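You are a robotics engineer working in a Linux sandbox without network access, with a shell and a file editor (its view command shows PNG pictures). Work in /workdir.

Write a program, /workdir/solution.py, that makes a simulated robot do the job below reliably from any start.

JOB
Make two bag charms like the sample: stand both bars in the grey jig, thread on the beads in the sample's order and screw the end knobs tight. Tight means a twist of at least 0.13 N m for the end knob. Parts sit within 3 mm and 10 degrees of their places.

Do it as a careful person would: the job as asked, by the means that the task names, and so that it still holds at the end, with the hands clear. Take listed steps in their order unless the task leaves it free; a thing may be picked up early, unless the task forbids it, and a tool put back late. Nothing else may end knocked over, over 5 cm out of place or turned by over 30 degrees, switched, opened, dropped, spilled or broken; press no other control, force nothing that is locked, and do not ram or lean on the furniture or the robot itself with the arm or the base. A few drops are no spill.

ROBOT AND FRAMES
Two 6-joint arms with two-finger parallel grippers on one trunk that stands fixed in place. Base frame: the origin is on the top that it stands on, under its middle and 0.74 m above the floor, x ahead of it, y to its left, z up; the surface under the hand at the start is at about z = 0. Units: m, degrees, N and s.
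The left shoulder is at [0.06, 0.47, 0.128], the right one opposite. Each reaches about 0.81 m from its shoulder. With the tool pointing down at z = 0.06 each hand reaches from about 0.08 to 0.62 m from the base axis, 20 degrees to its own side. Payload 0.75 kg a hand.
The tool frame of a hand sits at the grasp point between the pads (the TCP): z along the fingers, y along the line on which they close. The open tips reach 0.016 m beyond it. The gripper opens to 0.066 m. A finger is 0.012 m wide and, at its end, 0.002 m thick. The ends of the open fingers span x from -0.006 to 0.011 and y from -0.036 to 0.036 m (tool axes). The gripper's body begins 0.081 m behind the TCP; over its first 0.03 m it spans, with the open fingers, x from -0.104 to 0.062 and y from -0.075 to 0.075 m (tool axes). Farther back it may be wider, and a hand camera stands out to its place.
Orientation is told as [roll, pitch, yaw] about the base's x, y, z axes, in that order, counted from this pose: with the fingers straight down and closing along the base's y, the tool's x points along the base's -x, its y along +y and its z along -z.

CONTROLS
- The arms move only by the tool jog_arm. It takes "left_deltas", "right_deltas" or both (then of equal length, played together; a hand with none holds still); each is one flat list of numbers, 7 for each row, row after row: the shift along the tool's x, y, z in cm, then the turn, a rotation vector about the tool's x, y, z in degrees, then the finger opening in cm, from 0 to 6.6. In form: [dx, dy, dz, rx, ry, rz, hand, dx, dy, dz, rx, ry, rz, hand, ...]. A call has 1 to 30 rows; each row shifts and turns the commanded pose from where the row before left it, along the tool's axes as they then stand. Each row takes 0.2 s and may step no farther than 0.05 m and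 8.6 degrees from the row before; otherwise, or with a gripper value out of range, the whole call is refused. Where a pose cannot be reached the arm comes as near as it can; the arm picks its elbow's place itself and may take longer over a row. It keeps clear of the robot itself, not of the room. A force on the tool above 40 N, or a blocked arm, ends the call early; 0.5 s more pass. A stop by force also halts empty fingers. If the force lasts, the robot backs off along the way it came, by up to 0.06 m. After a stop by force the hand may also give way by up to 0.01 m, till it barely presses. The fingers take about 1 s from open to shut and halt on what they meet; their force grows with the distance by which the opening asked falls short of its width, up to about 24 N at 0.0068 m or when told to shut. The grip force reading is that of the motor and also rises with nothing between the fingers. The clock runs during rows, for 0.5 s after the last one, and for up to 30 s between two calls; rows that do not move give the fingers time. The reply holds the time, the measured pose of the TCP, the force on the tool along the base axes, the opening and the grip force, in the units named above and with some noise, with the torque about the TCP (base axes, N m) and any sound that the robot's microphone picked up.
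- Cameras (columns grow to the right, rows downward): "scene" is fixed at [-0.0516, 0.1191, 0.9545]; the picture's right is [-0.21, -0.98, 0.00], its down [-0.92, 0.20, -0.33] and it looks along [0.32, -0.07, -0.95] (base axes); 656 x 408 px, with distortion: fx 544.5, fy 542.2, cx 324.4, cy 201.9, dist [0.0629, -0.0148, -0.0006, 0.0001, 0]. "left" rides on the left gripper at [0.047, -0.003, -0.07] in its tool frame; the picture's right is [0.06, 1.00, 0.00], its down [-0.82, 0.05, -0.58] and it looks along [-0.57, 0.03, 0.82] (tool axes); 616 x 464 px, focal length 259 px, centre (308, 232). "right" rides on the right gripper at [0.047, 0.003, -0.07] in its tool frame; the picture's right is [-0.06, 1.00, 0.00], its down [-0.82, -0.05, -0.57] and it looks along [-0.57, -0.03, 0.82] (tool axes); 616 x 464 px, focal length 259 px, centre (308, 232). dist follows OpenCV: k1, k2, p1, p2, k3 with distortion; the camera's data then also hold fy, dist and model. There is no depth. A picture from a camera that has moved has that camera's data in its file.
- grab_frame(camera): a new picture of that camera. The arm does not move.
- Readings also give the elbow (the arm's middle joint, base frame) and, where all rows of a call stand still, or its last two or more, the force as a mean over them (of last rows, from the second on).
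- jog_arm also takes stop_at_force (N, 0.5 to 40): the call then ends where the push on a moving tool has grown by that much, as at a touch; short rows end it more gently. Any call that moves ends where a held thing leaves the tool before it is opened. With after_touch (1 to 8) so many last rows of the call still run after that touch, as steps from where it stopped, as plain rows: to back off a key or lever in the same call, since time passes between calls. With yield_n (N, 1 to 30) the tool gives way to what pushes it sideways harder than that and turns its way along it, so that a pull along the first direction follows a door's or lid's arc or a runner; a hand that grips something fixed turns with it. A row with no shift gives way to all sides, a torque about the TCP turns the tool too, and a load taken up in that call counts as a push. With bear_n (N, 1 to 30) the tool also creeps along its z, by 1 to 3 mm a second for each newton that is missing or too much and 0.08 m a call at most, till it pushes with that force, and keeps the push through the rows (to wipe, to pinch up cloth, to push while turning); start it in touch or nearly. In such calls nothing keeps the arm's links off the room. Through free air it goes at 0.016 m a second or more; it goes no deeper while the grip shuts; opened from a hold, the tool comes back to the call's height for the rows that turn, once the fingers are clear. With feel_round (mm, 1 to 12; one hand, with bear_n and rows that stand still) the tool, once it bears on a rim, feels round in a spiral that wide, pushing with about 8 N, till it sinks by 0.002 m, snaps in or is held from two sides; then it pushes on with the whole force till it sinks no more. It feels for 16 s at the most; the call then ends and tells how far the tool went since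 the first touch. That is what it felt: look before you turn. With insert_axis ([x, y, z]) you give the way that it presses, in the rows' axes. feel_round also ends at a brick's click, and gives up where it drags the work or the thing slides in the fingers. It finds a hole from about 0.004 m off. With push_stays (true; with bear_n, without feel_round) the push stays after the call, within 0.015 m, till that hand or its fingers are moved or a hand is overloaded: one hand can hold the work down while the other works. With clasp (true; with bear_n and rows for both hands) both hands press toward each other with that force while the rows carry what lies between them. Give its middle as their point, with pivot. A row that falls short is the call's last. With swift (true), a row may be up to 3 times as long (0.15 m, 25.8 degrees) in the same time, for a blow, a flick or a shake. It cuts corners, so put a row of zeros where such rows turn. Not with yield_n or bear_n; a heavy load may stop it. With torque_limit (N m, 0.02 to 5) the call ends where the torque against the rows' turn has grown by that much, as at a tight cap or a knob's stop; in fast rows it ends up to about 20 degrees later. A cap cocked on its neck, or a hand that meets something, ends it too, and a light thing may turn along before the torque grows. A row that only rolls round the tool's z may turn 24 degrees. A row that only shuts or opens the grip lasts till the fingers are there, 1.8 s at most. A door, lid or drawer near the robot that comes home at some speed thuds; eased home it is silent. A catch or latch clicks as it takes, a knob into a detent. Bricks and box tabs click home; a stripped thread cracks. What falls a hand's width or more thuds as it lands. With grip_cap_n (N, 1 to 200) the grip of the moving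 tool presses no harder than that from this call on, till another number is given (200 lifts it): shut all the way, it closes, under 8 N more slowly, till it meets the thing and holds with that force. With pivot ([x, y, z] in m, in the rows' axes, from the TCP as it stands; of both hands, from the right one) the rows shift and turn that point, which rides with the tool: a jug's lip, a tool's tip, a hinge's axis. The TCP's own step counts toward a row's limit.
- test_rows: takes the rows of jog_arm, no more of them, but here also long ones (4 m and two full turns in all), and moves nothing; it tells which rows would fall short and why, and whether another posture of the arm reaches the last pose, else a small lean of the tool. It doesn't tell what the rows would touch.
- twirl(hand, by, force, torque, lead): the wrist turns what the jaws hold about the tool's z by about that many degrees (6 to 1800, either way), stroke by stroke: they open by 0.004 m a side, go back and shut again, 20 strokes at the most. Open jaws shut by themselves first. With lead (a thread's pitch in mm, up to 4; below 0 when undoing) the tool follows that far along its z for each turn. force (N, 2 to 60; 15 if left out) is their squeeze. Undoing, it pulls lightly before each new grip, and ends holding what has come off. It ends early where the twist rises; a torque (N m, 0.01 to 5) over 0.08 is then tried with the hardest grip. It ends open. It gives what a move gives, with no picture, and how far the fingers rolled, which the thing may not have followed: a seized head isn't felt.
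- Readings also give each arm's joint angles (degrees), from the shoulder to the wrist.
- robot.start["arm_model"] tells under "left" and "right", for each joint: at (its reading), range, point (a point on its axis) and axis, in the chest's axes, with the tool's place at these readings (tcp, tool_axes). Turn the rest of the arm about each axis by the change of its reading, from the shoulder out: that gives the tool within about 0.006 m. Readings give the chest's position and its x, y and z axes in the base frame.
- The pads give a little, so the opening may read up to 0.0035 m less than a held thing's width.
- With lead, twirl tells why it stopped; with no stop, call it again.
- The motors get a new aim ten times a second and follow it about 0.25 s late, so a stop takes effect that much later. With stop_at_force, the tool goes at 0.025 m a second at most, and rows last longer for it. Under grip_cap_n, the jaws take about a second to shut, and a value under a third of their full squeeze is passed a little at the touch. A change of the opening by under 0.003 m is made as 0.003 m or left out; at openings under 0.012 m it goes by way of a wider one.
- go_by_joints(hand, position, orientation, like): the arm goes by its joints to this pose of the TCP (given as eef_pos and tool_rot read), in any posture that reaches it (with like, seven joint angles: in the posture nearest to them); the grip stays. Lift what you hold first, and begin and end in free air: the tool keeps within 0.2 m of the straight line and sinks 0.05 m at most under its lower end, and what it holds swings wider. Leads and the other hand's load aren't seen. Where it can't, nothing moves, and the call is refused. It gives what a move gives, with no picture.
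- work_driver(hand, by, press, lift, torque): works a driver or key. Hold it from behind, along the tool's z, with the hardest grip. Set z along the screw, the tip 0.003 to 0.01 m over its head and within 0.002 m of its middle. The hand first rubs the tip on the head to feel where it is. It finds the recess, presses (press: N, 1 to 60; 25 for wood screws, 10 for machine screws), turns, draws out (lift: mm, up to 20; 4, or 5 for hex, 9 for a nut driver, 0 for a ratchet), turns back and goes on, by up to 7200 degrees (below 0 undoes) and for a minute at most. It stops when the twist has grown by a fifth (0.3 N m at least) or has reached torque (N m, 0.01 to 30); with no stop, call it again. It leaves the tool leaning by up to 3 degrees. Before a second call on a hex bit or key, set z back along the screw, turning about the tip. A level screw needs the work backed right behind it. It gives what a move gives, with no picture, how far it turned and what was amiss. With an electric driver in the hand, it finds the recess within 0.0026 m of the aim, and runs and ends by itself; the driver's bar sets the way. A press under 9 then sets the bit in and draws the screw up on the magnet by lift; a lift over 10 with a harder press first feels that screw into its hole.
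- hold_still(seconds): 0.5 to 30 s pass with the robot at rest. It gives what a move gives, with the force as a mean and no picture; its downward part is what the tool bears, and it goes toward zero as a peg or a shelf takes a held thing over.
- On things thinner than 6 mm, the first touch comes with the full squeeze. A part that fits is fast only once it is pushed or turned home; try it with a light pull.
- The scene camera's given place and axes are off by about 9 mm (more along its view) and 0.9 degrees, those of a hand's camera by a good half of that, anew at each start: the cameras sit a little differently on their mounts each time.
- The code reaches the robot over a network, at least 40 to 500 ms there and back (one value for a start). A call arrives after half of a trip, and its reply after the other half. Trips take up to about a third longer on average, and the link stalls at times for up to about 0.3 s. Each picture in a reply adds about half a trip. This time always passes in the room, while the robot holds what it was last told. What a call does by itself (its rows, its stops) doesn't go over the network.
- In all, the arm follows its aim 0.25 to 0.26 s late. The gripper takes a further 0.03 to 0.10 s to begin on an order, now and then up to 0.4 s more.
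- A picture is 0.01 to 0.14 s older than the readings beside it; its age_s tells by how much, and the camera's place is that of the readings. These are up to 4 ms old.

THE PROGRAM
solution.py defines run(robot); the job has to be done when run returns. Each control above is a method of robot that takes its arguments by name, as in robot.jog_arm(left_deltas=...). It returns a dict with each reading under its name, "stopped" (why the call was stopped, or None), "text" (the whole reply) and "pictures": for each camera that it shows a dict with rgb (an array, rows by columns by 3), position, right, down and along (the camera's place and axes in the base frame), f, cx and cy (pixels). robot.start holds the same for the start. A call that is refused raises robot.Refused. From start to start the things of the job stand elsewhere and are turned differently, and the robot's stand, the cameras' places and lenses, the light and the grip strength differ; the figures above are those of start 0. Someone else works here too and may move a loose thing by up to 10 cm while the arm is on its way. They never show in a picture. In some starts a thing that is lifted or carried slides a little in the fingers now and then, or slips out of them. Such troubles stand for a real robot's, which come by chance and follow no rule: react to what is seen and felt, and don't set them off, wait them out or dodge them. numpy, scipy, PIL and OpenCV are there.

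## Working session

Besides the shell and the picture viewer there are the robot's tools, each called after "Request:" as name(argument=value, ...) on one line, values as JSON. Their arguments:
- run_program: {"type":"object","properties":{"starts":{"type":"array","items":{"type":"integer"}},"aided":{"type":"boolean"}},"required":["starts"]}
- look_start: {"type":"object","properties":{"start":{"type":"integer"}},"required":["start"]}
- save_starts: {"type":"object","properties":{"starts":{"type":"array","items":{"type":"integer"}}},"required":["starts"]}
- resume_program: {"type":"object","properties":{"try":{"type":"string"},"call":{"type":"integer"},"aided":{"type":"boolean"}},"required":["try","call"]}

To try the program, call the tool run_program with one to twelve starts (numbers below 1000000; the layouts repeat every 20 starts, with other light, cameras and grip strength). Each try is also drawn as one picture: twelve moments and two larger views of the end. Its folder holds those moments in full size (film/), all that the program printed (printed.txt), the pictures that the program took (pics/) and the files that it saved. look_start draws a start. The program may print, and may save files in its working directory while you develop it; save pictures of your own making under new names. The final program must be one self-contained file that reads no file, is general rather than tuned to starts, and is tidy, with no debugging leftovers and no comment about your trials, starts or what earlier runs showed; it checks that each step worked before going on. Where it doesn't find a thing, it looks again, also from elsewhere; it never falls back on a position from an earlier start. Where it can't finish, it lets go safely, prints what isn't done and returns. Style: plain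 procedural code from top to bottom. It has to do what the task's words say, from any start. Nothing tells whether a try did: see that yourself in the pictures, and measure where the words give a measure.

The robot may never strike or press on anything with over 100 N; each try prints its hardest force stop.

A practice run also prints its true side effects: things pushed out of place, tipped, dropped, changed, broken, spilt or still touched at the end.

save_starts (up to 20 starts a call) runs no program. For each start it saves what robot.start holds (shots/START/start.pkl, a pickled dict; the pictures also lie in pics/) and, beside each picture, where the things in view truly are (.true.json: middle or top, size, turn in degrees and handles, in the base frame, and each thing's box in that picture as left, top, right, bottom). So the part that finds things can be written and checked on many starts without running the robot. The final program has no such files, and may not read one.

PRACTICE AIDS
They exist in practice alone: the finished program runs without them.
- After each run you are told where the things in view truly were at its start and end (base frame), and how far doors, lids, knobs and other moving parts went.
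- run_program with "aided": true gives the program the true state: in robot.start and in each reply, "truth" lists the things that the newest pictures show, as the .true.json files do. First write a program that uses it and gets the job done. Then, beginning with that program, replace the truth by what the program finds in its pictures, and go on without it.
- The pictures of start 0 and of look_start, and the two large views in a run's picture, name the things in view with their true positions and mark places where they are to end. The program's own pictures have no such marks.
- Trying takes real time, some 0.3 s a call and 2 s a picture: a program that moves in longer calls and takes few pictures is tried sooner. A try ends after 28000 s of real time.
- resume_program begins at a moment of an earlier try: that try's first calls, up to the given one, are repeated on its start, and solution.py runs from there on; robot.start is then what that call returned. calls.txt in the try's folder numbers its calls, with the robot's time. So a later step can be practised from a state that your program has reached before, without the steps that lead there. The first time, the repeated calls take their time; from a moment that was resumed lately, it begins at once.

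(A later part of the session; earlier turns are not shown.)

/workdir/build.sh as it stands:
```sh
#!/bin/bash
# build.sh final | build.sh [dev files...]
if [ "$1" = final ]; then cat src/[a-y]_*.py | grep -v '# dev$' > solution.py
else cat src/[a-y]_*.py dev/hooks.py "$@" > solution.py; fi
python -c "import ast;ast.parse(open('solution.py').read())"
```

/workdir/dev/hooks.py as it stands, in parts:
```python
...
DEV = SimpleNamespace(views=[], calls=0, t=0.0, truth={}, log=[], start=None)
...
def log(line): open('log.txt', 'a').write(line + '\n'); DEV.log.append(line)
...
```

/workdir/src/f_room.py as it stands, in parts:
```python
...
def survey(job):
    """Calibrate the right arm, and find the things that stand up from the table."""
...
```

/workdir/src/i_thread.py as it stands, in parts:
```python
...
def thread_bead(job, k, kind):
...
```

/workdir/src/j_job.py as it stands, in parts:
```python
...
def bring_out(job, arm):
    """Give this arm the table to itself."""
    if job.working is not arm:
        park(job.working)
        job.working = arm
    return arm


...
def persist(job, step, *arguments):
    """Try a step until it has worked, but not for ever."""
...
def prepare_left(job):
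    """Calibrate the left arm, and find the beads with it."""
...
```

View /workdir/v/a.png

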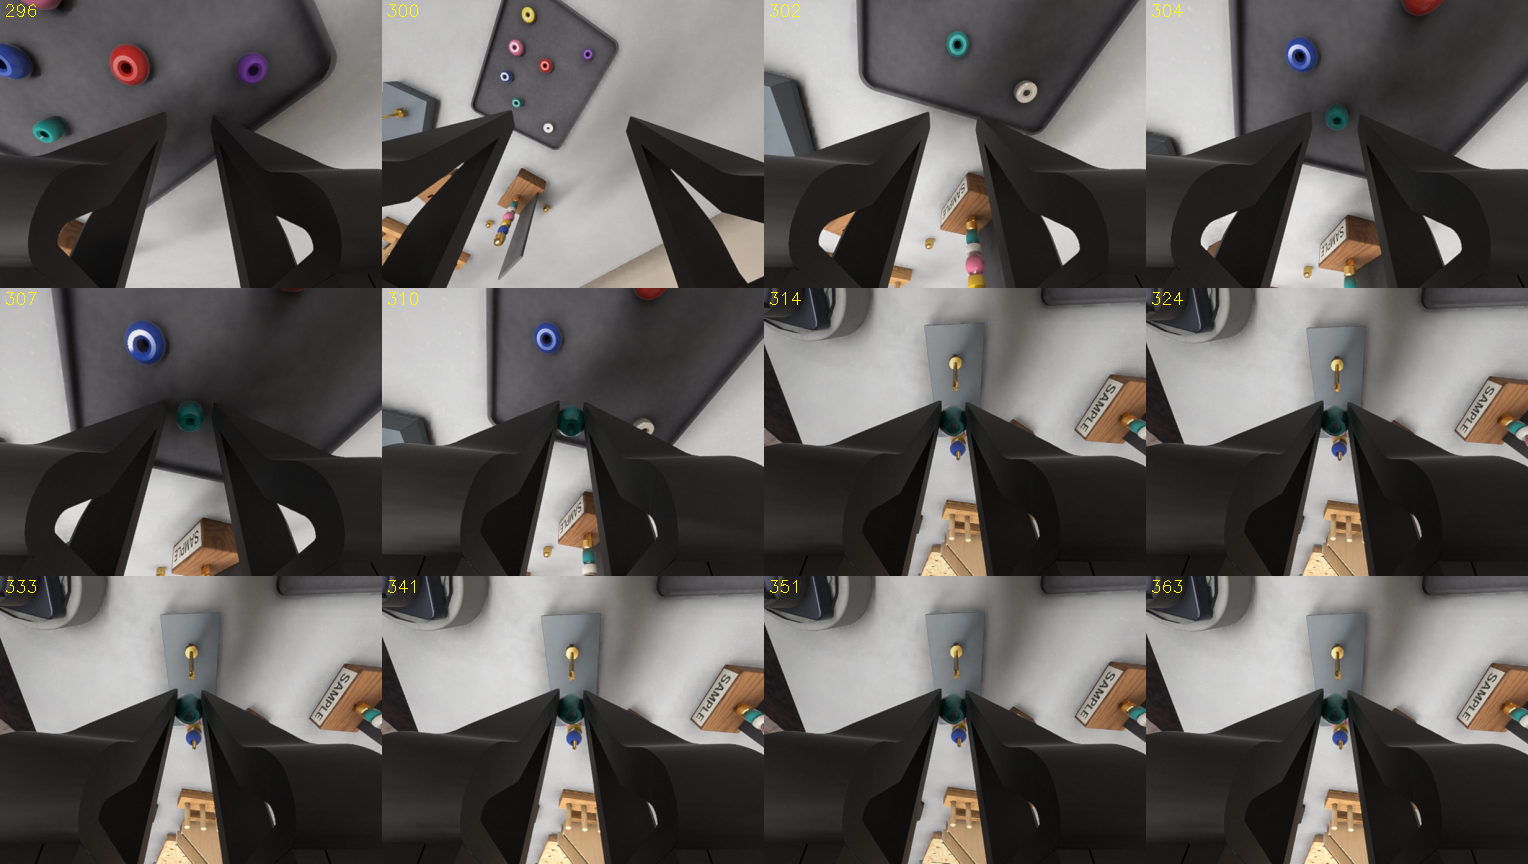

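```bash
cd /workdir && cat > crop2.py <<'E'
import sys, cv2, numpy as np, glob
run, ncols = sys.argv[1], int(sys.argv[2])
x0,y0,x1,y1 = map(int, sys.argv[3].split(','))
sc=float(sys.argv[4])
ims=[]
for n in sys.argv[5:]:
    f=glob.glob(f'runs/{run}/pics/{int(n):03d}_*.png')[0]
    im=cv2.imread(f)[y0:y1,x0:x1]
    im=(255*(im/255.)**0.6).astype(np.uint8)
    im=cv2.resize(im,None,fx=sc,fy=sc,interpolation=cv2.INTER_CUBIC)
    cv2.putText(im,n,(4,16),0,0.55,(0,255,255),1); ims.append(im)
while len(ims)%ncols: ims.append(ims[0]*0)
cv2.imwrite('v/a.png',np.vstack([np.hstack(ims[i:i+ncols]) for i in range(0,len(ims),ncols)]))
E
python crop2.py 086_start125 6 275,100,340,250 3.6 307 310 314 324 333 341 351 363 372 382 396 400; grep -n "def measure_held" -A45 solution.py; grep -n "def measure_tip" -A40 solution.py
```

```text
1462:def measure_held(view, held):
1463-    """The pose of the held bead or knob in the tool's frame, as the picture shows it.
1464-
1465-    The picture tells the line of sight to the thing well and its distance badly. So the thing is put on that
1466-    line, at the nearest point; if that is far off, at the point that a slide up or down would lead to.
1467-    """
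1468-    kind, guess = view.arm.holding, view.tool @ held
1469-    shifts = grid(UP, 9 * MM, view.tool[:3, 1], 1.5 * MM, 0.3 * MM)
1470-    fit = fit_round(view, kind, guess, shifts, np.r_[2 * MM, 1 * MM, 2 * MM, np.array([0.01, 3, 0.01]) * DEG])
1471-    if fit.score < 0.4:
1472-        return held
1473-    sight, change = unit(fit.pose[:3, 3] - view.camera[:3, 3]), fit.pose[:3, 3] - guess[:3, 3]
1474-    slid = abs(np.cross(change, sight) @ view.tool[:3, 1]) > 1.6 * MM
1475-    weighted = sight * [1, 1, 0.06 if slid else 1]
1476-    change = change - sight * (change @ weighted) / (sight @ weighted)
1477-    return pose(apply(inverse(view.tool), guess[:3, 3] + change), held[:3, :3])
1478-
1479-
1480-# ---------------------------------------------------------------- setting a fallen part upright
1481-
1482-def close_views(arm, place):
1483-    """Pictures of this place from above and from the sides, as far as the hand can get there."""
1484-    arm.grip, outward, views = 40 * MM, heading(place - arm.points[1]), []
1485-    for side, slant in np.radians([[-120, 40], [-40, 40], [0, 15], [40, 40], [120, 40]]):
1486-        options = []
1487-        for turn in np.radians([0, 20, -20]):
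1488-            for below in np.radians([15, 30]):
1489-                axes, sight = tool_axes(outward + side + turn, slant - below), [-np.sin(below), 0, np.cos(below)]
1490-                options += [SimpleNamespace(cost=3 * abs(turn) + 6 * below + 50 * distance,
1491-                                            poses=[camera_on(arm, place, axes, distance, sight)])
1492-                            for distance in (0.125, 0.15, 0.18)]
1493-        option = choose(arm, options, arm.grip + 10 * MM)
1494-        if option is not None:
1495-            travel(arm, option.poses[0])
1496-            views.append(look(arm))
1497-    return views
1498-
1499-
1500-def match_attitude(view, kind, frame):
1501-    """How well a thing that lies like this matches the picture, by its outline and its dark bore, and at what place."""
1502-    profile, eye = profile_of(kind), apply(inverse(frame), view.camera[:3, 3])
1503-    shifts = grid(view.camera[:3, 0], 10 * MM, view.camera[:3, 1], 10 * MM)
1504-    scores = edge_scores(view, lambda eye: round_outline(eye, profile), frame, shifts)
1505-    if kind != "knob" or eye[2] < 0:
1506-        face = np.sign(eye[2]) * (profile[-1, 1] - COUNTERSINK / 2)
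1507-        rings = [apply(frame, circle(eye, radius, face, 8)[0]) + shifts[:, None] for radius in (1 * MM, 4.3 * MM)]
781:def measure_tip(view, tip):
782-    """Where the picture shows a bar's tip that is expected here; if it is not plain to see, just here."""
783-    shifts = grid(np.eye(3)[0], 5 * MM, np.eye(3)[1], 5 * MM, 0.2 * MM)
784-    points, outward = tip_outline(view.camera[:3, 3] - tip)
785-    normals = 1.2 * edge_normals(view, pose(tip), points, outward)
786-    pixels = project(view, tip + points + shifts[:, None])
787-    image = goldness(view)
788-    scores = np.mean(sample(image, pixels - normals) - sample(image, pixels + normals), axis=1)
789-    return tip + shifts[scores.argmax()] if scores.max() > 0.46 else tip
790-
791-
792-# ---------------------------------------------------------------- beads and knobs
793-
794-def hue_of(colours):
795-    red, green, blue = np.moveaxis(colours, -1, 0)
796-    return np.degrees(np.arctan2(np.sqrt(3) * (green - blue), 2 * red - green - blue))
797-
798-
799-def coloured(colours):
800-    return np.ptp(colours, axis=-1) > 0.25 * colours.max(axis=-1) + 0.04
801-
802-
803-def looks_like(colours, kind, tolerance=14):
804-    if kind == "white":
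805-        return ~coloured(colours)
806-    return coloured(colours) & (np.abs(wrap((hue_of(colours) - KINDS[kind][3]) * DEG)) < tolerance * DEG)
807-
808-
809-def kind_of(colours, yellow_from):
810-    """The kind of thing that has these colours. A golden one is a yellow bead from the given hue on."""
811-    tinted = colours[coloured(colours)]
812-    if len(tinted) <= 0.2 * len(colours):
813-        return "white"
814-    hue = hue_of(np.median(tinted, axis=0))
815-    kind = min((kind for kind in KINDS if kind != "white"), key=lambda kind: abs(wrap((hue - KINDS[kind][3]) * DEG)))
816-    if kind in ("yellow", "knob"):
817-        return "yellow" if hue > yellow_from else "knob"
818-    return kind
819-
820-
821-def read_stack(view, foot, count):
```

View /workdir/v/a.png

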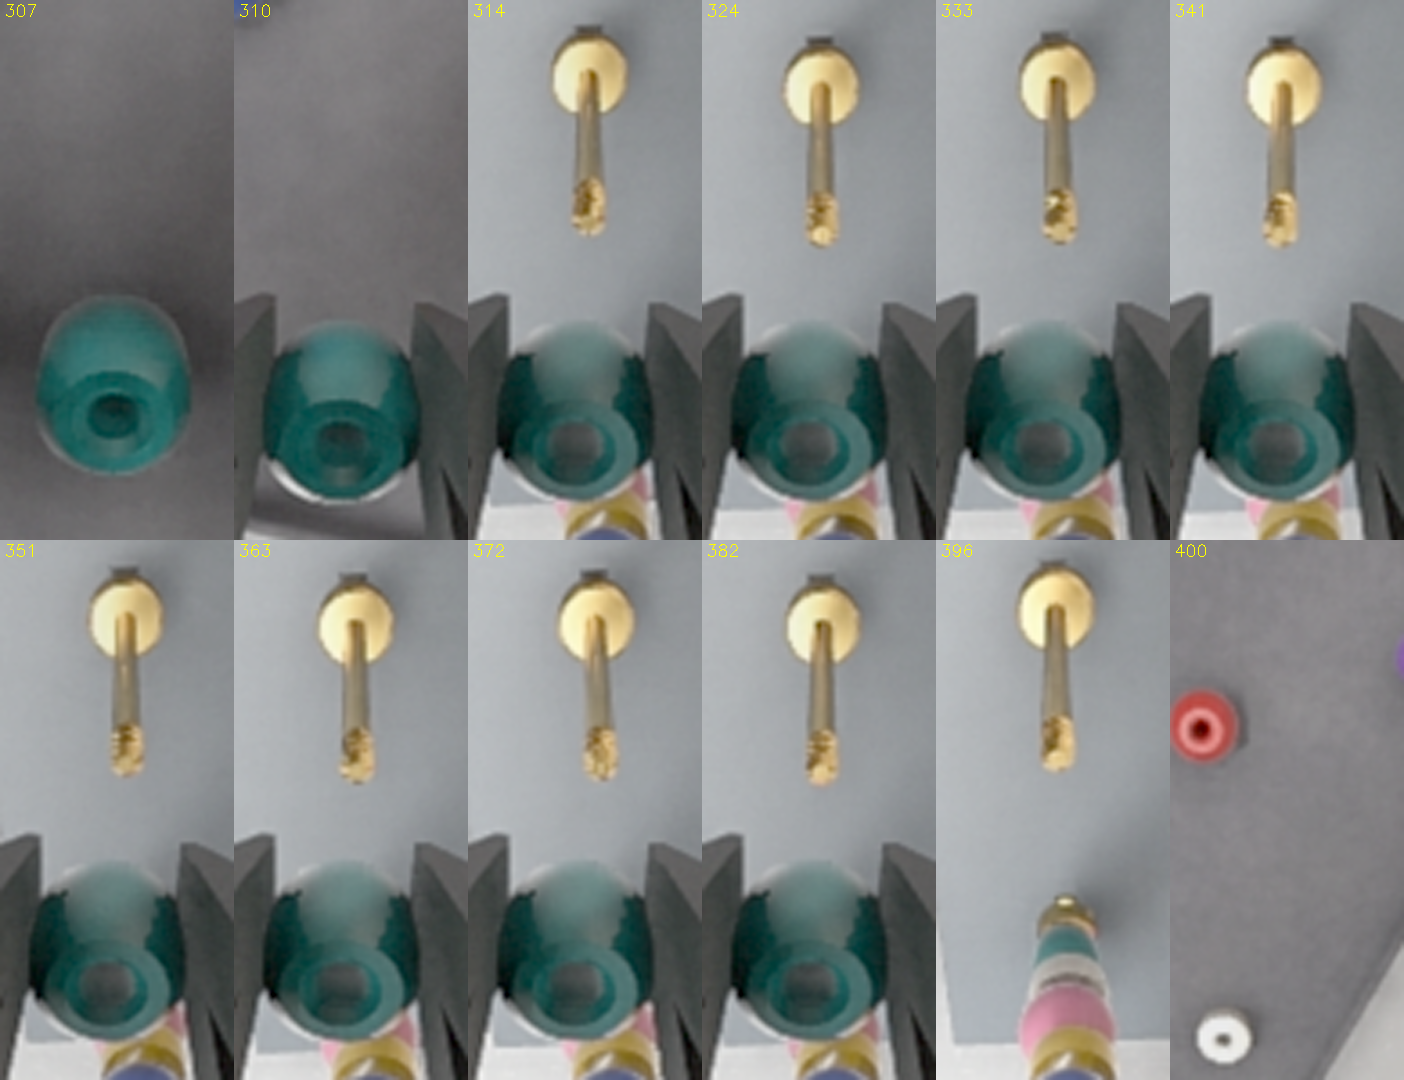

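```bash
cd /workdir && cat dev/hooks.py; cat src/j_job.py; ls dev
```

```text
# ================================================================ development hooks
import pickle, time, traceback, inspect
np.set_printoptions(suppress=True, precision=2, linewidth=220)
DEV = SimpleNamespace(views=[], calls=0, t=0.0, truth={}, log=[], start=None)
class Proxy:
    def __init__(s, robot): s.r = robot; s.start = robot.start; s.Refused = robot.Refused; DEV.aided = 'truth' in robot.start
    def __getattr__(s, name):
        def call(**kw):
            reply = getattr(s.r, name)(**kw); DEV.calls += 1
            DEV.t = reply.get('time_s', DEV.t); DEV.reply = reply
            if reply.get('stopped'): log('   [call %d stopped: %s]' % (DEV.calls, reply['stopped'][:150]))
            if odd(reply): log('   [call %d %s]' % (DEV.calls, odd(reply)))
            return reply
        return call
def arm_state(arm): return {k: (list(v) if k == 'whites' else v) for k, v in vars(arm).items() if k not in ('robot', 'room')}
_make_view = make_view
def make_view(arm, picture):
    view = _make_view(arm, picture)
    tag = '/'.join(f.function for f in reversed(inspect.stack(0)[2:6]) if f.function not in ('run', 'dev_run', '<module>', 'job_run', 'look'))
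    p = {k: picture[k] for k in ('position', 'right', 'down', 'along', 'f', 'cx', 'cy')}
    p['png'] = cv2.imencode('.jpg' if False else '.png', np.asarray(picture['rgb']), [cv2.IMWRITE_PNG_COMPRESSION, 1])[1]
    view.index = len(DEV.views); DEV.views.append(1)
    with open('views.pk', 'ab') as f: pickle.dump(dict(picture=p, arm=arm_state(arm), tag=tag, call=DEV.calls, t=DEV.t, truth=DEV.reply.get('truth'), job=job_state()), f)
    return view
def log(line): open('log.txt', 'a').write(line + '\n'); DEV.log.append(line)
def say(*a): log('[%d %.0fs v%d] ' % (DEV.calls, DEV.t, len(DEV.views) - 1) + ' '.join(map(str, a)))
def summary():
    odd = [l for l in DEV.log if any(w in l for w in ('MISSED', 'DROPPED', 'TROUBLE', 'NOT PICKED', 'SLID', 'heard'))]
    for l in odd[:5]: print(l[:70])
    print(len(odd), 'events;', [l[l.index('turned'):] for l in DEV.log if 'TIGHTENED' in l])
def show_cal(arm):
    m = difference(arm.told_mount, arm.mount); b = difference(np.eye(4), arm.base)
    say(arm.name, 'dq', arm.offsets / DEG, 'cam', m[:3] / MM, m[3:] / DEG, 'base', b[:3] / MM, b[3:] / DEG)
def truth(robot, name): return [t for t in robot.start['truth'] if t['name'] == name]
def rep(arm, goal, tag):
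    t = tool_pose(arm); d = goal[:3,:3].T @ miss_of(arm, goal); m = miss_of(arm, goal); y = goal[:3, 1]; x = np.cross(y, UP)
    say(tag, 'miss out/side/up', np.array([m @ x, m @ y, m[2]]) / MM, 'rot', (difference(goal, t)[3:] / DEG).round(1), 'Fz', arm.force[2], 'w %.1f' % (arm.width / MM))
def extra(reply):
    return ' | '.join(l for l in reply['text'].split('\n') if not l.startswith(('left_', 'right_', 'chest', 'time_s')))
def true_things(kind):
    return [t for t in DEV.reply.get('truth') or [] if t['name'].split()[-1] != 'jig' and 'holder' not in t['name'] and kind in t['name'].split()]
def truth_of(view, thing):
    T = true_things(thing.kind)
    if not T: return ''
    t = min(T, key=lambda t: np.linalg.norm(np.array(t['centre']) - thing.pose[:3, 3]))
    return 'true %s tilt %s' % ([round(c * 1000) for c in t['centre']], t['tilt'])
def truth_in_hand(view, kind):
    T = true_things(kind)
    if not T: return ''
    t = min(T, key=lambda t: np.linalg.norm(np.array(t['centre']) - view.tool[:3, 3]))
    return 'true-tool %s tilt %s' % (np.round((np.array(t['centre']) - view.tool[:3, 3]) * 1000), t['tilt'])
def show_loose(job): return ' '.join('%s(%.0f,%.0f,%.0f)' % (t.kind, *t.pose[:3, 3] / MM) for t in job.loose)
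def job_state():
    j = getattr(DEV, 'job', None)
    return None if j is None else {k: v for k, v in vars(j).items() if k not in ('left', 'right', 'room', 'working')} | {'working_name': j.working.name}
def restore(robot, run, index):
    with open('/workdir/runs/' + run + '/views.pk', 'rb') as f: R = [pickle.load(f) for _ in range(index + 1)]
    job = SimpleNamespace(room={}, **R[-1]['job'])
    job.astray, job.ledges = list(getattr(job, 'astray', [])), getattr(job, 'ledges', np.zeros((0, 3)))
    if not hasattr(job, 'fixed'): job.fixed = post_points(np.zeros(3), 0.03, 0.5)
    for name in ('left', 'right'):
        state = [r['arm'] for r in R if r['arm']['name'] == name]
        arm = SimpleNamespace(robot=robot, room=job.room, **state[-1]) if state else None
        if arm: take_readings(arm, robot.start); arm.holding = getattr(arm, 'holding', None)
        setattr(job, name, arm)
    job.working = getattr(job, getattr(job, 'working_name', 'right')); DEV.job = job; update_room(job)
    return job

def odd(r): return ' '.join(l for l in r['text'].split('\n') if l.startswith('heard'))
def knob_truth(arm):
    if not DEV.aided: return ''
    T = arm.robot.r.grab_frame(camera='right').get('truth') or []; DEV.calls += 1
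    return ' '.join('z%d y%d t%s' % (round(t['centre'][2] * 1000), t['yaw'], t['tilt']) for t in T if 'knob' in t['name'] and np.linalg.norm(t['centre'] - tool_pose(arm)[:3, 3]) < 0.04)
def dev_drop(arm):
    if not DEV.aided: return
    T = arm.robot.r.grab_frame(camera='scene').get('truth') or []; DEV.calls += 1
    say('  lying:', [(t['name'], t['centre'], t['tilt']) for t in T if t['tilt'] > 10])


# ---------------------------------------------------------------- the job

def bring_out(job, arm):
    """Give this arm the table to itself."""
    if job.working is not arm:
        park(job.working)
        job.working = arm
    return arm


def clear_hand(arm):
    """Put what the hand holds back where it came from, open the fingers and lift them clear."""
    def over_source(rise):
        return shifted(arm.source, UP * rise)

    if arm.holding:
        try:
            travel(arm, over_source(50 * MM), 45 * MM)
            step_through(arm, over_source, (35 * MM, 26 * MM))
            if arm.holding == "bar":
                seat_bar(arm, over_source)
            else:
                step_through(arm, over_source, np.array([14, 8, 1]) * MM)
        except Trouble as trouble:
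            print(f"While putting a part back: {trouble}.")
    set_grip(arm, max(arm.grip, 30 * MM))
    lift(arm, max(0.16 - tool_pose(arm)[2, 3], 0.01))


def persist(job, step, *arguments):
    """Try a step until it has worked, but not for ever."""
    for tries_left in reversed(range(6)):
        try:
            return step(job, *arguments)
        except Trouble as trouble:
            say('TROUBLE', step.__name__, trouble, tool_pose(job.working)[:3, 3] / MM)  # dev
            clear_hand(job.working)
            if not tries_left or isinstance(trouble, Hopeless):
                raise
            print(f"Trying again, as {trouble}.")


def prepare_left(job):
    """Calibrate the left arm, and find the beads with it."""
    arm = bring_out(job, job.left)
    job.jig, views = calibrate(arm, job.jig)
    show_cal(arm)  # dev
    arm.room_floor = 0.02
    update_room(job)
    for view in views:
        note_things(job, view)
    beads = [thing.pose[:3, 3] for thing in job.loose if thing.kind != "knob"]
    note_things(job, look_from_above(arm, np.median(beads, axis=0) if beads else np.array([0.28, 0.2])))
    say(show_loose(job))  # dev


def make_charms(job):
    bring_out(job, job.right)
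    survey(job)
    order = persist(job, read_sample)
    prepare_left(job)
    for _ in job.charms:
        persist(job, move_bar)
    for k in range(2):
        for kind in order:
            persist(job, thread_bead, k, kind)
    for k in range(2):
        persist(job, screw_knob, k)


def report(job):
    for number, charm in enumerate(job.charms, 1):
        undone = [words for words, done in (("its bar does not stand in the jig", charm.standing),
                                            ("it lacks beads", len(charm.beads) == BEADS_ON_A_BAR),
                                            ("it has no tight knob", charm.tight)) if not done]
        print(f"Charm {number} is " + ("not done: " + ", ".join(undone) if undone else "done") + ".")


def run(robot):
    robot = Proxy(robot)  # dev
    job = SimpleNamespace(room={}, loose=[], astray=[], ledges=np.zeros((0, 3)), in_holder=[True, True])
    job.left, job.right = make_arm(robot, "left", job.room), make_arm(robot, "right", job.room)
    job.charms = [SimpleNamespace(standing=False, beads=[], last_grip=None, turned=0.0, tight=False) for _ in range(2)]
    job.working = job.left
    DEV.job = job  # dev
    for stage in (make_charms, lambda job: clear_hand(job.working), lambda job: park(job.working)):
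        try:
            stage(job)
        except (Trouble, robot.Refused) as trouble:
            print(f"Stopped, as {trouble}.")
    report(job)
    summary()  # dev
e1.py
e10.py
e11.py
e12.py
e13.py
e14.py
e15.py
e16.py
e17.py
e2.py
e20.py
e21.py
e22.py
e23.py
e24.py
e25.py
e26.py
e27.py
e28.py
e29.py
e3.py
e30.py
e31.py
e32.py
e33.py
e34.py
e4.py
e5.py
e6.py
e7.py
e8.py
e9.py
hooks.py
p.py
```

```bash
cd /workdir && cat src/a_base.py src/b_*.py | head -420; ls src
```

```text
"""Make two bag charms like the sample.

The right hand stands the bars in the jig and screws on the knobs; the left hand threads the beads.
Both arms are first calibrated by looking at the jig, and every thing is measured with the hand's
own camera just before it is taken or put in place. A bead or knob that falls is sought and set upright.
Poses are 4 x 4 matrices, in metres and radians.
"""
from types import SimpleNamespace

import cv2
import numpy as np
from scipy import ndimage
from scipy.optimize import least_squares
from scipy.spatial.transform import Rotation

MM = 0.001
DEG = np.pi / 180
UP = np.array([0.0, 0.0, 1.0])
TOOL_DOWN = np.diag([-1.0, 1.0, -1.0])

# The hand. Its opening reads no less than LEAST_ON_... while it holds such a thing.
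# To get at a fallen part, the boxes round it may overlap other things by SQUEEZE.
JOINTS = [0, 1, 3, 4, 5, 6]
OPEN = 66 * MM
FINGERTIP, PAD_WIDTH = 16 * MM, 13 * MM
WRIST, SQUEEZE = 200 * MM, 4.5 * MM
ROW_LIMITS = np.array([49 * MM, 8.4 * DEG])
LEAST_ON_A_BAR, LEAST_ON_A_BEAD = 0.4 * MM, 9 * MM

# The table. Nothing on it is as high as SKY.
BEADS_ON_A_BAR = 5
SKY = 0.185
LEANS = np.radians([0, 12, -12, 24, -24, 35, -35, 40])
WORK_MIDDLE, WORK_HALF_WIDTH = np.array([0.25, -0.04, 0.0]), 0.44

# The blocks, each with places in its own frame, which lies in the middle of its top.
JIG_SIZE = np.array([140, 60, 24]) * MM
SLOT_SIZE = np.array([14.9, 4.8]) * MM
SLOT_PLACES = (-35 * MM, 35 * MM)
HOLDER_SIZE = np.array([100, 45, 22]) * MM
HOLDER_PLACES = (-25 * MM, 25 * MM)
SAMPLE_SIZE = np.array([60, 90, 26]) * MM
PLATE_SIZE = np.array([6, 70, 150]) * MM
PLATE_PLACE = 24 * MM
SAMPLE_STACK = np.array([-6, 0, 24]) * MM
TRAY_FLOOR, TRAY_RIM = 4 * MM, 11 * MM

# A bar's frame lies in the middle of its collar's underside, with x along the tab's width.
COLLAR_HEIGHT, SHAFT_RADIUS, BAR_HEIGHT = 9 * MM, 2 * MM, 82 * MM
BAR_GRIP, BAR_OPENING = 41 * MM, 24 * MM

# Each kind of round thing: its radius, its height, the radius of its flat ends and its hue.
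# Let go at a tilt of less than TOPPLING, it comes to stand on its end.
KINDS = {
    "teal": (7.3 * MM, 14 * MM, 5.6 * MM, 175),
    "white": (8.05 * MM, 10 * MM, 6.5 * MM, None),
    "pink": (9.7 * MM, 16 * MM, 5.7 * MM, 338),
    "yellow": (8.05 * MM, 10 * MM, 6.5 * MM, 48),
    "blue": (8.35 * MM, 13 * MM, 5.3 * MM, 228),
    "red": (9.7 * MM, 16 * MM, 5.7 * MM, 1),
    "purple": (7.3 * MM, 14 * MM, 5.6 * MM, 272),
    "knob": (7.55 * MM, 16 * MM, 7.55 * MM, 37),
}
BEADS = [kind for kind in KINDS if kind != "knob"]
BORE_RADIUS, COUNTERSINK, TOPPLING = 2.5 * MM, 1.3 * MM, 37 * DEG
KNOB_PROFILE = np.array([[6.6, -8], [7.6, -7], [7.6, 2], [6.9, 4.4], [4.3, 6.7], [0, 8]]) * MM
THREAD_START, THREAD_PITCH, THREAD_TURNS = 5.7 * MM, 0.7 * MM, 6
SCREWING_OPENING = 38 * MM
SNUG, TIGHT = 0.1, 0.13


class Trouble(Exception):
    """A step has not worked."""


class Dropped(Trouble):
    """A held thing has left the fingers."""


class Hopeless(Trouble):
    """Trying again would not help."""


# ---------------------------------------------------------------- geometry

def pose(position=(0, 0, 0), axes=None):
    result = np.eye(4)
    result[:3, 3] = position
    if axes is not None:
        result[:3, :3] = axes
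    return result


def rotation(vector):
    return cv2.Rodrigues(np.asarray(vector, float))[0]


def rotation_vector(axes):
    return Rotation.from_matrix(axes).as_rotvec()


def nudge(six):
    """The pose of a small shift (first three numbers) and turn (last three)."""
    return pose(six[:3], rotation(six[3:]))


def difference(start, end):
    """The shift and turn that lead from one pose to another, in the axes of the first."""
    step = inverse(start) @ end
    return np.r_[step[:3, 3], rotation_vector(step[:3, :3])]


def inverse(frame):
    return pose(-frame[:3, :3].T @ frame[:3, 3], frame[:3, :3].T)


def apply(frame, points):
    return np.asarray(points) @ frame[:3, :3].T + frame[:3, 3]


def shifted(frame, shift):
    return pose(frame[:3, 3] + shift, frame[:3, :3])


def unit(vectors):
    return vectors / np.maximum(np.linalg.norm(vectors, axis=-1, keepdims=True), 1e-12)


def flat_pose(x, y, yaw, z=0.0):
    return pose([x, y, z], rotation(UP * yaw))


def level(frame, height):
    return flat_pose(frame[0, 3], frame[1, 3], heading(frame[:3, 0]), height)


def heading(vector):
    return np.arctan2(vector[1], vector[0])


def wrap(angle):
    return (angle + np.pi) % (2 * np.pi) - np.pi


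def tool_axes(yaw, lean=0.0):
    """Tool axes with the camera looking towards yaw and the fingers leaning that way by lean."""
    return rotation(UP * yaw) @ rotation([0, -lean, 0]) @ TOOL_DOWN


def true_axes(columns):
    u, _, v = np.linalg.svd(np.array(columns, float).T)
    return u @ v


# ---------------------------------------------------------------- arm model

def read_pose(reply, name):
    turn = Rotation.from_euler("xyz", reply[name + "_tool_rot"], degrees=True)
    return pose(reply[name + "_eef_pos"], turn.as_matrix() @ TOOL_DOWN)


def told_camera(picture):
    return pose(picture["position"], true_axes([picture[key] for key in ("right", "down", "along")]))


def make_arm(robot, name, room):
    start = robot.start
    model = start["arm_model"][name]
    chest = np.array(start["chest position"])
    arm = SimpleNamespace(robot=robot, name=name, side=1 if name == "left" else -1, whites=[])
    arm.room, arm.room_floor = room, SKY - 0.02
    arm.zero = np.radians(model["at"])[JOINTS]
    arm.limits = np.radians(model["range"])[JOINTS]
    arm.points = np.array(model["point"])[JOINTS] + chest
    arm.axes = unit(np.array(model["axis"])[JOINTS])
    arm.home = pose(model["tcp"] + chest, true_axes(model["tool_axes"]))
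    arm.told_mount = inverse(read_pose(start, name)) @ told_camera(start["pictures"][name])
    arm.mount = arm.told_mount
    arm.offsets = np.zeros(6)
    arm.base = np.eye(4)
    arm.lead = np.zeros(6)
    arm.grip, arm.holding, arm.source = OPEN, None, None
    take_readings(arm, start)
    return arm


def forward(arm, joints):
    """The tool's pose and its Jacobian at these joint angles, by the robot's own model."""
    frame = np.eye(4)
    axes, points = [], []
    for axis, point, angle in zip(arm.axes, arm.points, joints - arm.zero):
        axes.append(frame[:3, :3] @ axis)
        points.append(apply(frame, point))
        turn = rotation(axis * angle)
        frame = frame @ pose(point - turn @ point, turn)
    tool = frame @ arm.home
    return tool, np.vstack([np.cross(axes, tool[:3, 3] - np.array(points)).T, np.transpose(axes)])


def solve_joints(arm, goal, joints):
    """Joint angles near the given ones at which the robot's own model reaches the goal, or None."""
    for _ in range(30):
        tool, jacobian = forward(arm, joints)
        miss = np.r_[goal[:3, 3] - tool[:3, 3], rotation_vector(goal[:3, :3] @ tool[:3, :3].T)]
        if np.abs(miss).max() < 1e-5:
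            return joints
        step = np.linalg.solve(jacobian.T @ jacobian + 1e-6 * np.eye(6), jacobian.T @ miss)
        joints = joints + step * min(1.0, 0.4 / np.abs(step).max())
    return None


def take_readings(arm, reply):
    coarse = np.radians(reply[arm.name + "_joint angles"])[JOINTS]
    fine = solve_joints(arm, read_pose(reply, arm.name), coarse)
    arm.joints = coarse if fine is None else fine
    arm.width = reply[arm.name + "_grip_width"]
    arm.force = np.array(reply.get(arm.name + "_mean force", reply[arm.name + "_force"]))


def tool_pose(arm, joints=None):
    """Where the tool truly is, by the calibration."""
    return arm.base @ forward(arm, (arm.joints if joints is None else joints) + arm.offsets)[0]


def solve_true(arm, goal, joints):
    found = solve_joints(arm, inverse(arm.base) @ goal, joints + arm.offsets)
    return None if found is None else found - arm.offsets


def joints_for(arm, goal, spare=0.0):
    """The joint readings at which the tool truly has this pose, or None unless it is in reach with this to spare."""
    wrist = apply(inverse(arm.base) @ goal, [0, 0, -WRIST]) - arm.points[1]
    if not 0.14 + spare < np.linalg.norm(wrist) < 0.602 - spare:
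        return None
    roll = arm.side * wrap(heading(goal[:3, 1]) - np.pi / 2 - heading(wrist))
    joints = solve_true(arm, goal, np.array([-arm.side * heading(wrist), 15 * DEG, 80 * DEG, 0, 75 * DEG, roll]))
    if joints is None:
        return None
    joints[5] = wrap(joints[5])
    margins = np.r_[joints - arm.limits[:, 0], arm.limits[:, 1] - joints,
                    joints[4] - 11 * DEG, 79 * DEG - abs(joints[3])]
    return joints if margins.min() > 2.5 * DEG + spare / WRIST else None


# ---------------------------------------------------------------- moving

def name_of(kind):
    return f"{kind} bead" if kind in BEADS else kind


def control(arm, name, **arguments):
    """Use one of the robot's controls, and make sure that the hand still has what it held."""
    reply = getattr(arm.robot, name)(**arguments)
    take_readings(arm, reply)
    if arm.holding and reply["stopped"]:
        take_readings(arm, arm.robot.hold_still(seconds=0.5))
    if arm.holding and arm.width < (LEAST_ON_A_BAR if arm.holding == "bar" else LEAST_ON_A_BEAD):
        lost, arm.holding, arm.lead = arm.holding, None, np.zeros(6)
        raise Dropped(f"a {name_of(lost)} has slipped out of the {arm.name} hand")
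    return reply


def send_rows(arm, steps, **options):
    rows = [np.r_[step[:3] * 100, step[3:] / DEG, arm.grip * 100] for step in steps]
    return control(arm, "jog_arm", **{arm.name + "_deltas": np.ravel(rows).tolist()}, **options)


def friction_band(joints):
    """How far the command must lead each joint before it moves; for the shoulder this grows with the reach."""
    return np.radians([0.1, 0.55, 0.4, 0.22, 0.25, 0.08]) + [0, 0.008 * joints[1], 0, 0, 0, 0]


def send_aims(arm, aims, last_lead):
    """Take the commanded pose through these joint angles, and keep track of how far it leads the arm."""
    before, steps = arm.joints, []
    for start, end in zip([arm.joints + arm.lead] + aims, aims):
        for count in range(1, 100):
            frames = [forward(arm, joints)[0] for joints in np.linspace(start, end, count + 1)]
            parts = np.array([difference(*pair) for pair in zip(frames, frames[1:])])
            if np.all(np.linalg.norm(parts.reshape(-1, 2, 3), axis=2) < ROW_LIMITS):
                break
        steps.extend(parts)
    for first in range(0, len(steps), 30):
        if send_rows(arm, steps[first:first + 30])["stopped"]:
            arm.lead = np.zeros(6)
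            return False
    dragged = (arm.joints - before) * np.sign(last_lead) > 0.3 * DEG
    band = friction_band(arm.joints)
    left_over = np.clip(aims[-1] - arm.joints, -1.3 * band, 1.3 * band)
    arm.lead = np.where(dragged & (np.abs(last_lead) > 0.9 * band), last_lead, left_over)
    return True


def line_path(arm, start, goal, step):
    """Joint angles that carry the tool along a straight line, while it turns as the joints allow."""
    ends = [tool_pose(arm, start), tool_pose(arm, goal)]
    turning = [tool_pose(arm, start + (goal - start) * share) for share in np.linspace(0, 1, 5)]
    turn = max(np.linalg.norm(difference(*pair)[3:]) for pair in zip(turning, turning[1:])) * 4
    count = int(1.3 * max(np.linalg.norm(ends[1][:3, 3] - ends[0][:3, 3]) / step, turn / (7 * DEG))) + 1
    path = []
    for share in np.arange(1, count + 1) / count:
        share -= 0.3 * np.sin(2 * np.pi * share) / (2 * np.pi)
        joints = start + (goal - start) * share
        frame = pose(ends[0][:3, 3] * (1 - share) + ends[1][:3, 3] * share, tool_pose(arm, joints)[:3, :3])
        straight = solve_true(arm, frame, joints)
        path.append(joints if straight is None else straight)
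    return path


def move(arm, *goals):
    """Move the tool through these poses. The command leads each joint by its friction band."""
    joints, lead, aims = arm.joints, arm.lead, []
    for goal in goals:
        target = joints_for(arm, goal)
        if target is None:
            raise Trouble(f"the {arm.name} hand cannot reach {np.round(goal[:3, 3], 3)}")
        for point in line_path(arm, joints, target, 42 * MM):
            change = point - joints
            share = np.minimum(np.abs(change) / (0.1 * DEG), 1)
            lead = lead + (np.sign(change) * friction_band(point) - lead) * share
            joints = point
            aims.append(joints + lead)
    return send_aims(arm, aims, lead)


def miss_of(arm, goal):
    return tool_pose(arm)[:3, 3] - goal[:3, 3]


def settle(arm, goal, tolerance, tries):
    for _ in range(tries):
        if np.linalg.norm(miss_of(arm, goal) * [1, 1, 0.5]) < tolerance or not move(arm, goal):
            break


def relax(arm):
    """Take the strain off the joints, so that the arm does not creep."""
    send_aims(arm, [arm.joints], np.zeros(6))


def set_grip(arm, opening):
    arm.grip, arm.holding = opening, None
    send_rows(arm, [np.zeros(6)])


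# ---------------------------------------------------------------- keeping clear

def hand_boxes(opening, overhang=0.0):
    """Boxes in the tool's frame that hold the fingers, a thing that juts out of them, the body and the camera."""
    depths = np.array([0, 10, 22, 36, 52, 72, 97]) * MM
    boxes = []
    for near, far in zip(depths, depths[1:]):
        side = min(opening / 2 + 2 * MM + 0.48 * far, 75 * MM)
        boxes.append([[-6 * MM - 0.38 * far, -side, FINGERTIP - far], [9 * MM + 0.15 * far, side, FINGERTIP - near]])
    boxes.append([[-8 * MM, -8 * MM, 0], [8 * MM + overhang / 2, 8 * MM, FINGERTIP + overhang]])
    boxes.append([[-0.104, -0.075, -0.2], [0.062, 0.075, -0.081]])
    boxes.append([[0.045, -0.023, -0.09], [0.066, 0.023, -0.058]])
    boxes.append([[0.03, -0.023, -0.102], [0.078, 0.023, -0.07]])
    return np.array(boxes)


def lowest_point(frame, boxes):
    return frame[2, 3] + np.minimum(boxes[:, 0] * frame[2, :3], boxes[:, 1] * frame[2, :3]).sum(axis=1).min()


def clearance(frame, boxes, points):
    """How far the hand is from the nearest of these points; below zero, how deep it is in them."""
    near = points[np.linalg.norm(points - frame[:3, 3], axis=1) < 0.22]
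    local = apply(inverse(frame), near)[:, None]
    outside = np.maximum(boxes[:, 0] - local, local - boxes[:, 1])
    gaps = np.linalg.norm(np.maximum(outside, 0), axis=2) + np.minimum(outside.max(axis=2), 0)
    return gaps.min(initial=0.1)


def obstacles(room, *left_out):
    return np.vstack([np.zeros((0, 3))] + [points for name, points in room.items() if name not in left_out])


def block_points(frame, size, middle=(0, 0)):
    """Points all over a block that stands on the table."""
    spans = [np.linspace(-side / 2, side / 2, int(side / 0.012) + 2) for side in size]
    points = np.stack(np.meshgrid(*spans), axis=-1).reshape(-1, 3) + [*middle, size[2] / 2 - frame[2, 3]]
    return apply(frame, points)


def post_points(place, radius, top):
    heights = np.arange(top, 0, -0.01)
    ring = radius * np.array([[np.cos(angle), np.sin(angle)] for angle in np.arange(6) * np.pi / 3])
    return np.array([[*(place[:2] + offset), height] for offset in ring for height in heights])


def raised(arm, frame, height):
    """The pose at this height over the given one, or nearer to the shoulder where that is out of reach."""
    inward = unit((arm.points[1] - frame[:3, 3]) * [1, 1, 0])
    for pull in np.arange(0, 0.2, 0.015):
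        higher = shifted(frame, UP * max(height - frame[2, 3], 0) + inward * pull)
        if joints_for(arm, higher) is not None:
            return higher
    return None


def lift(arm, rise):
    """Raise the hand by this much."""
    frame = tool_pose(arm)
    goal = raised(arm, frame, frame[2, 3] + rise)
    if goal is None:
        send_rows(arm, [np.r_[frame[2, :3] * rise / 5, 0, 0, 0]] * 5)
    else:
        move(arm, goal)


def step_through(arm, goal_at, heights):
    """Move through the poses at these heights, coming to rest and aiming anew at each."""
    for height in heights:
        move(arm, goal_at(height))


def travel(arm, goal, overhang=0.0):
    """Go up, across and down to the goal, as low as the things on the way allow."""
    boxes = hand_boxes(max(arm.grip, arm.width), overhang)
a_base.py
b_motion.py
b_motion2.py
c_vision.py
d_things.py
e_calib.py
f_room.py
g_bars.py
h_pick.py
h_right.py
i_thread.py
j_job.py
```

```bash
cd /workdir && cat > dev/e35.py <<'E'
def make_charms(job):
    bring_out(job, job.right)
    survey(job)
    order = persist(job, read_sample)
    prepare_left(job)
    for _ in job.charms:
        persist(job, move_bar)
    n = len(DEV.log)
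    try:
        thread_bead(job, 1, order[0])
    finally:
        for l in DEV.log[n:]:
            if any(w in l for w in ('AIM', ' at ', 'MISSED', 'THREADED')): print(l[:140])
E
./build.sh dev/e35.py
```

```text
(no output)
```

Request:
resume_program(try="086_start125", call=0, aided=true)

```text
refused: call: 1 to 611 in that try
```

Request:
resume_program(try="086_start125", call=1)

```text
start 125: the program crashed; ended at 2 s after 0 calls; force stops 0; side effects: none; picture: runs/087_start125/film.png
truly, at the start (base frame, m): beading jig middle [0.159, -0.07, 0.012], turned -74.0 degrees; charm bar middle [0.27, -0.13, 0.055], turned -108.0 degrees; teal bead middle [0.307, 0.182, 0.011], turned 105.0 degrees; white bead middle [0.33, 0.099, 0.009], turned 105.0 degrees; pink bead middle [0.219, 0.158, 0.012], turned 105.0 degrees; yellow bead middle [0.241, 0.075, 0.009], turned 105.0 degrees; blue bead middle [0.23, 0.117, 0.011], turned 105.0 degrees; charm bar middle [0.255, -0.178, 0.055], turned -108.0 degrees; teal bead middle [0.252, 0.212, 0.011], turned 105.0 degrees; white bead middle [0.274, 0.129, 0.009], turned 105.0 degrees; pink bead middle [0.286, 0.087, 0.012], turned 105.0 degrees; yellow bead middle [0.207, 0.2, 0.009], turned 105.0 degrees; blue bead middle [0.319, 0.141, 0.011], turned 105.0 degrees; end knob middle [0.456, -0.053, 0.008], turned 30.0 degrees; end knob middle [0.391, -0.187, 0.008], turned -110.0 degrees; sample charm middle [0.385, -0.046, 0.075], turned -81.0 degrees
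truly, at the end (base frame, m): beading jig middle [0.159, -0.07, 0.012], turned -74.0 degrees; charm bar middle [0.27, -0.13, 0.055], turned -108.0 degrees; teal bead middle [0.307, 0.182, 0.011], turned 105.0 degrees; white bead middle [0.33, 0.099, 0.009], turned 105.0 degrees; pink bead middle [0.219, 0.158, 0.012], turned 105.0 degrees; yellow bead middle [0.241, 0.075, 0.009], turned 105.0 degrees; blue bead middle [0.23, 0.117, 0.011], turned 105.0 degrees; charm bar middle [0.255, -0.178, 0.055], turned -108.0 degrees; teal bead middle [0.252, 0.212, 0.011], turned 105.0 degrees; white bead middle [0.274, 0.129, 0.009], turned 105.0 degrees; pink bead middle [0.286, 0.087, 0.012], turned 105.0 degrees; yellow bead middle [0.207, 0.2, 0.009], turned 105.0 degrees; blue bead middle [0.319, 0.141, 0.011], turned 105.0 degrees; end knob middle [0.456, -0.053, 0.008], turned 30.0 degrees; end knob middle [0.391, -0.187, 0.008], turned -110.0 degrees; sample charm middle [0.385, -0.046, 0.075], turned -81.0 degrees
Traceback (most recent call last):
  File "solution.py", line 2007, in run
    job.left, job.right = make_arm(robot, "left", job.room), make_arm(robot, "right", job.room)
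                          ~~~~~~~~^^^^^^^^^^^^^^^^^^^^^^^^^
  File "solution.py", line 177, in make_arm
    arm.told_mount = inverse(read_pose(start, name)) @ told_camera(start["pictures"][name])
                                                                   ~~~~~~~~~~~~~~~~~^^^^^^
KeyError: 'left'
```

Request:
run_program(starts=[125], aided=true)

```text
start 125: the program ran to its end; ended at 202 s after 146 calls; force stops 0; side effects: none; picture: runs/088_start125/film.png
truly, at the start (base frame, m): beading jig middle [0.159, -0.07, 0.012], turned -74.0 degrees; charm bar middle [0.27, -0.13, 0.055], turned -108.0 degrees; teal bead middle [0.307, 0.182, 0.011], turned 105.0 degrees; white bead middle [0.33, 0.099, 0.009], turned 105.0 degrees; pink bead middle [0.219, 0.158, 0.012], turned 105.0 degrees; yellow bead middle [0.241, 0.075, 0.009], turned 105.0 degrees; blue bead middle [0.23, 0.117, 0.011], turned 105.0 degrees; charm bar middle [0.255, -0.178, 0.055], turned -108.0 degrees; teal bead middle [0.252, 0.212, 0.011], turned 105.0 degrees; white bead middle [0.274, 0.129, 0.009], turned 105.0 degrees; pink bead middle [0.286, 0.087, 0.012], turned 105.0 degrees; yellow bead middle [0.207, 0.2, 0.009], turned 105.0 degrees; blue bead middle [0.319, 0.141, 0.011], turned 105.0 degrees; end knob middle [0.456, -0.053, 0.008], turned 30.0 degrees; end knob middle [0.391, -0.187, 0.008], turned -110.0 degrees; sample charm middle [0.385, -0.046, 0.075], turned -81.0 degrees
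truly, at the end (base frame, m): beading jig middle [0.159, -0.07, 0.012], turned -74.0 degrees; charm bar middle [0.149, -0.036, 0.057], turned -74.0 degrees; teal bead middle [0.307, 0.182, 0.011], turned 105.0 degrees; white bead middle [0.33, 0.099, 0.009], turned 105.0 degrees; pink bead middle [0.219, 0.158, 0.012], turned 105.0 degrees; yellow bead middle [0.241, 0.075, 0.009], turned 105.0 degrees; blue bead middle [0.23, 0.117, 0.011], turned 105.0 degrees; charm bar middle [0.168, -0.103, 0.057], turned -74.0 degrees; teal bead middle [0.149, -0.036, 0.04], turned 76.0 degrees; white bead middle [0.274, 0.129, 0.009], turned 105.0 degrees; pink bead middle [0.286, 0.087, 0.012], turned 105.0 degrees; yellow bead middle [0.207, 0.2, 0.009], turned 105.0 degrees; blue bead middle [0.319, 0.141, 0.011], turned 105.0 degrees; end knob middle [0.456, -0.053, 0.008], turned 30.0 degrees; end knob middle [0.391, -0.187, 0.008], turned -110.0 degrees; rack side middle [0.312, -0.455, 0.085], turned -90.0 degrees
[129 182s v42]   AIM [0.00078, -0.00476, 0.03973] yaw -79
[130 184s v42]  at 19.0 miss out/side/up [ 0.59 -0.07 -3.89] rot [ 0.3  0.3 -0.2] Fz 3.0 w 13.4
[131 184s v42]  at 12.0 miss out/side/up [ 0.67  2.26 -0.04] rot [-0.3  0.  -0.2] Fz 3.7 w 13.4
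[132 185s v42]  at 8.0 miss out/side/up [ 0.09 -0.18  1.52] rot [ 0.3 -0.1  0.1] Fz -3.0 w 13.4
[133 186s v42]  at 5.0 miss out/side/up [ 0.19  0.66 -1.97] rot [-0.   0.2  0.1] Fz 3.3 w 13.4
[134 187s v42]  at 0.0 miss out/side/up [ 0.15  0.34 -0.96] rot [-0.1  0.2  0.2] Fz 2.2 w 13.4
[135 188s v42]  at -2.5 miss out/side/up [-0.04 -1.17 -1.18] rot [ 0.3 -0.  -0.1] Fz 1.2 w 13.4
[136 189s v42]  at -8.0 miss out/side/up [-1.07  0.65 -0.45] rot [-0.2  0.1  0. ] Fz 4.1 w 13.4
[137 190s v42]  at -12.0 miss out/side/up [ 0.58 -0.3   2.25] rot [ 0.1 -0.4 -0.1] Fz 3.7 w 13.4
[138 191s v42]  at -19.0 miss out/side/up [0.26 0.02 2.14] rot [-0.  -0.  -0.1] Fz 4.4 w 13.4
[143 194s v43] THREADED teal 1.00
Charm 1 is not done: it lacks beads, it has no tight knob.
Charm 2 is not done: it lacks beads, it has no tight knob.
0 events; []
```

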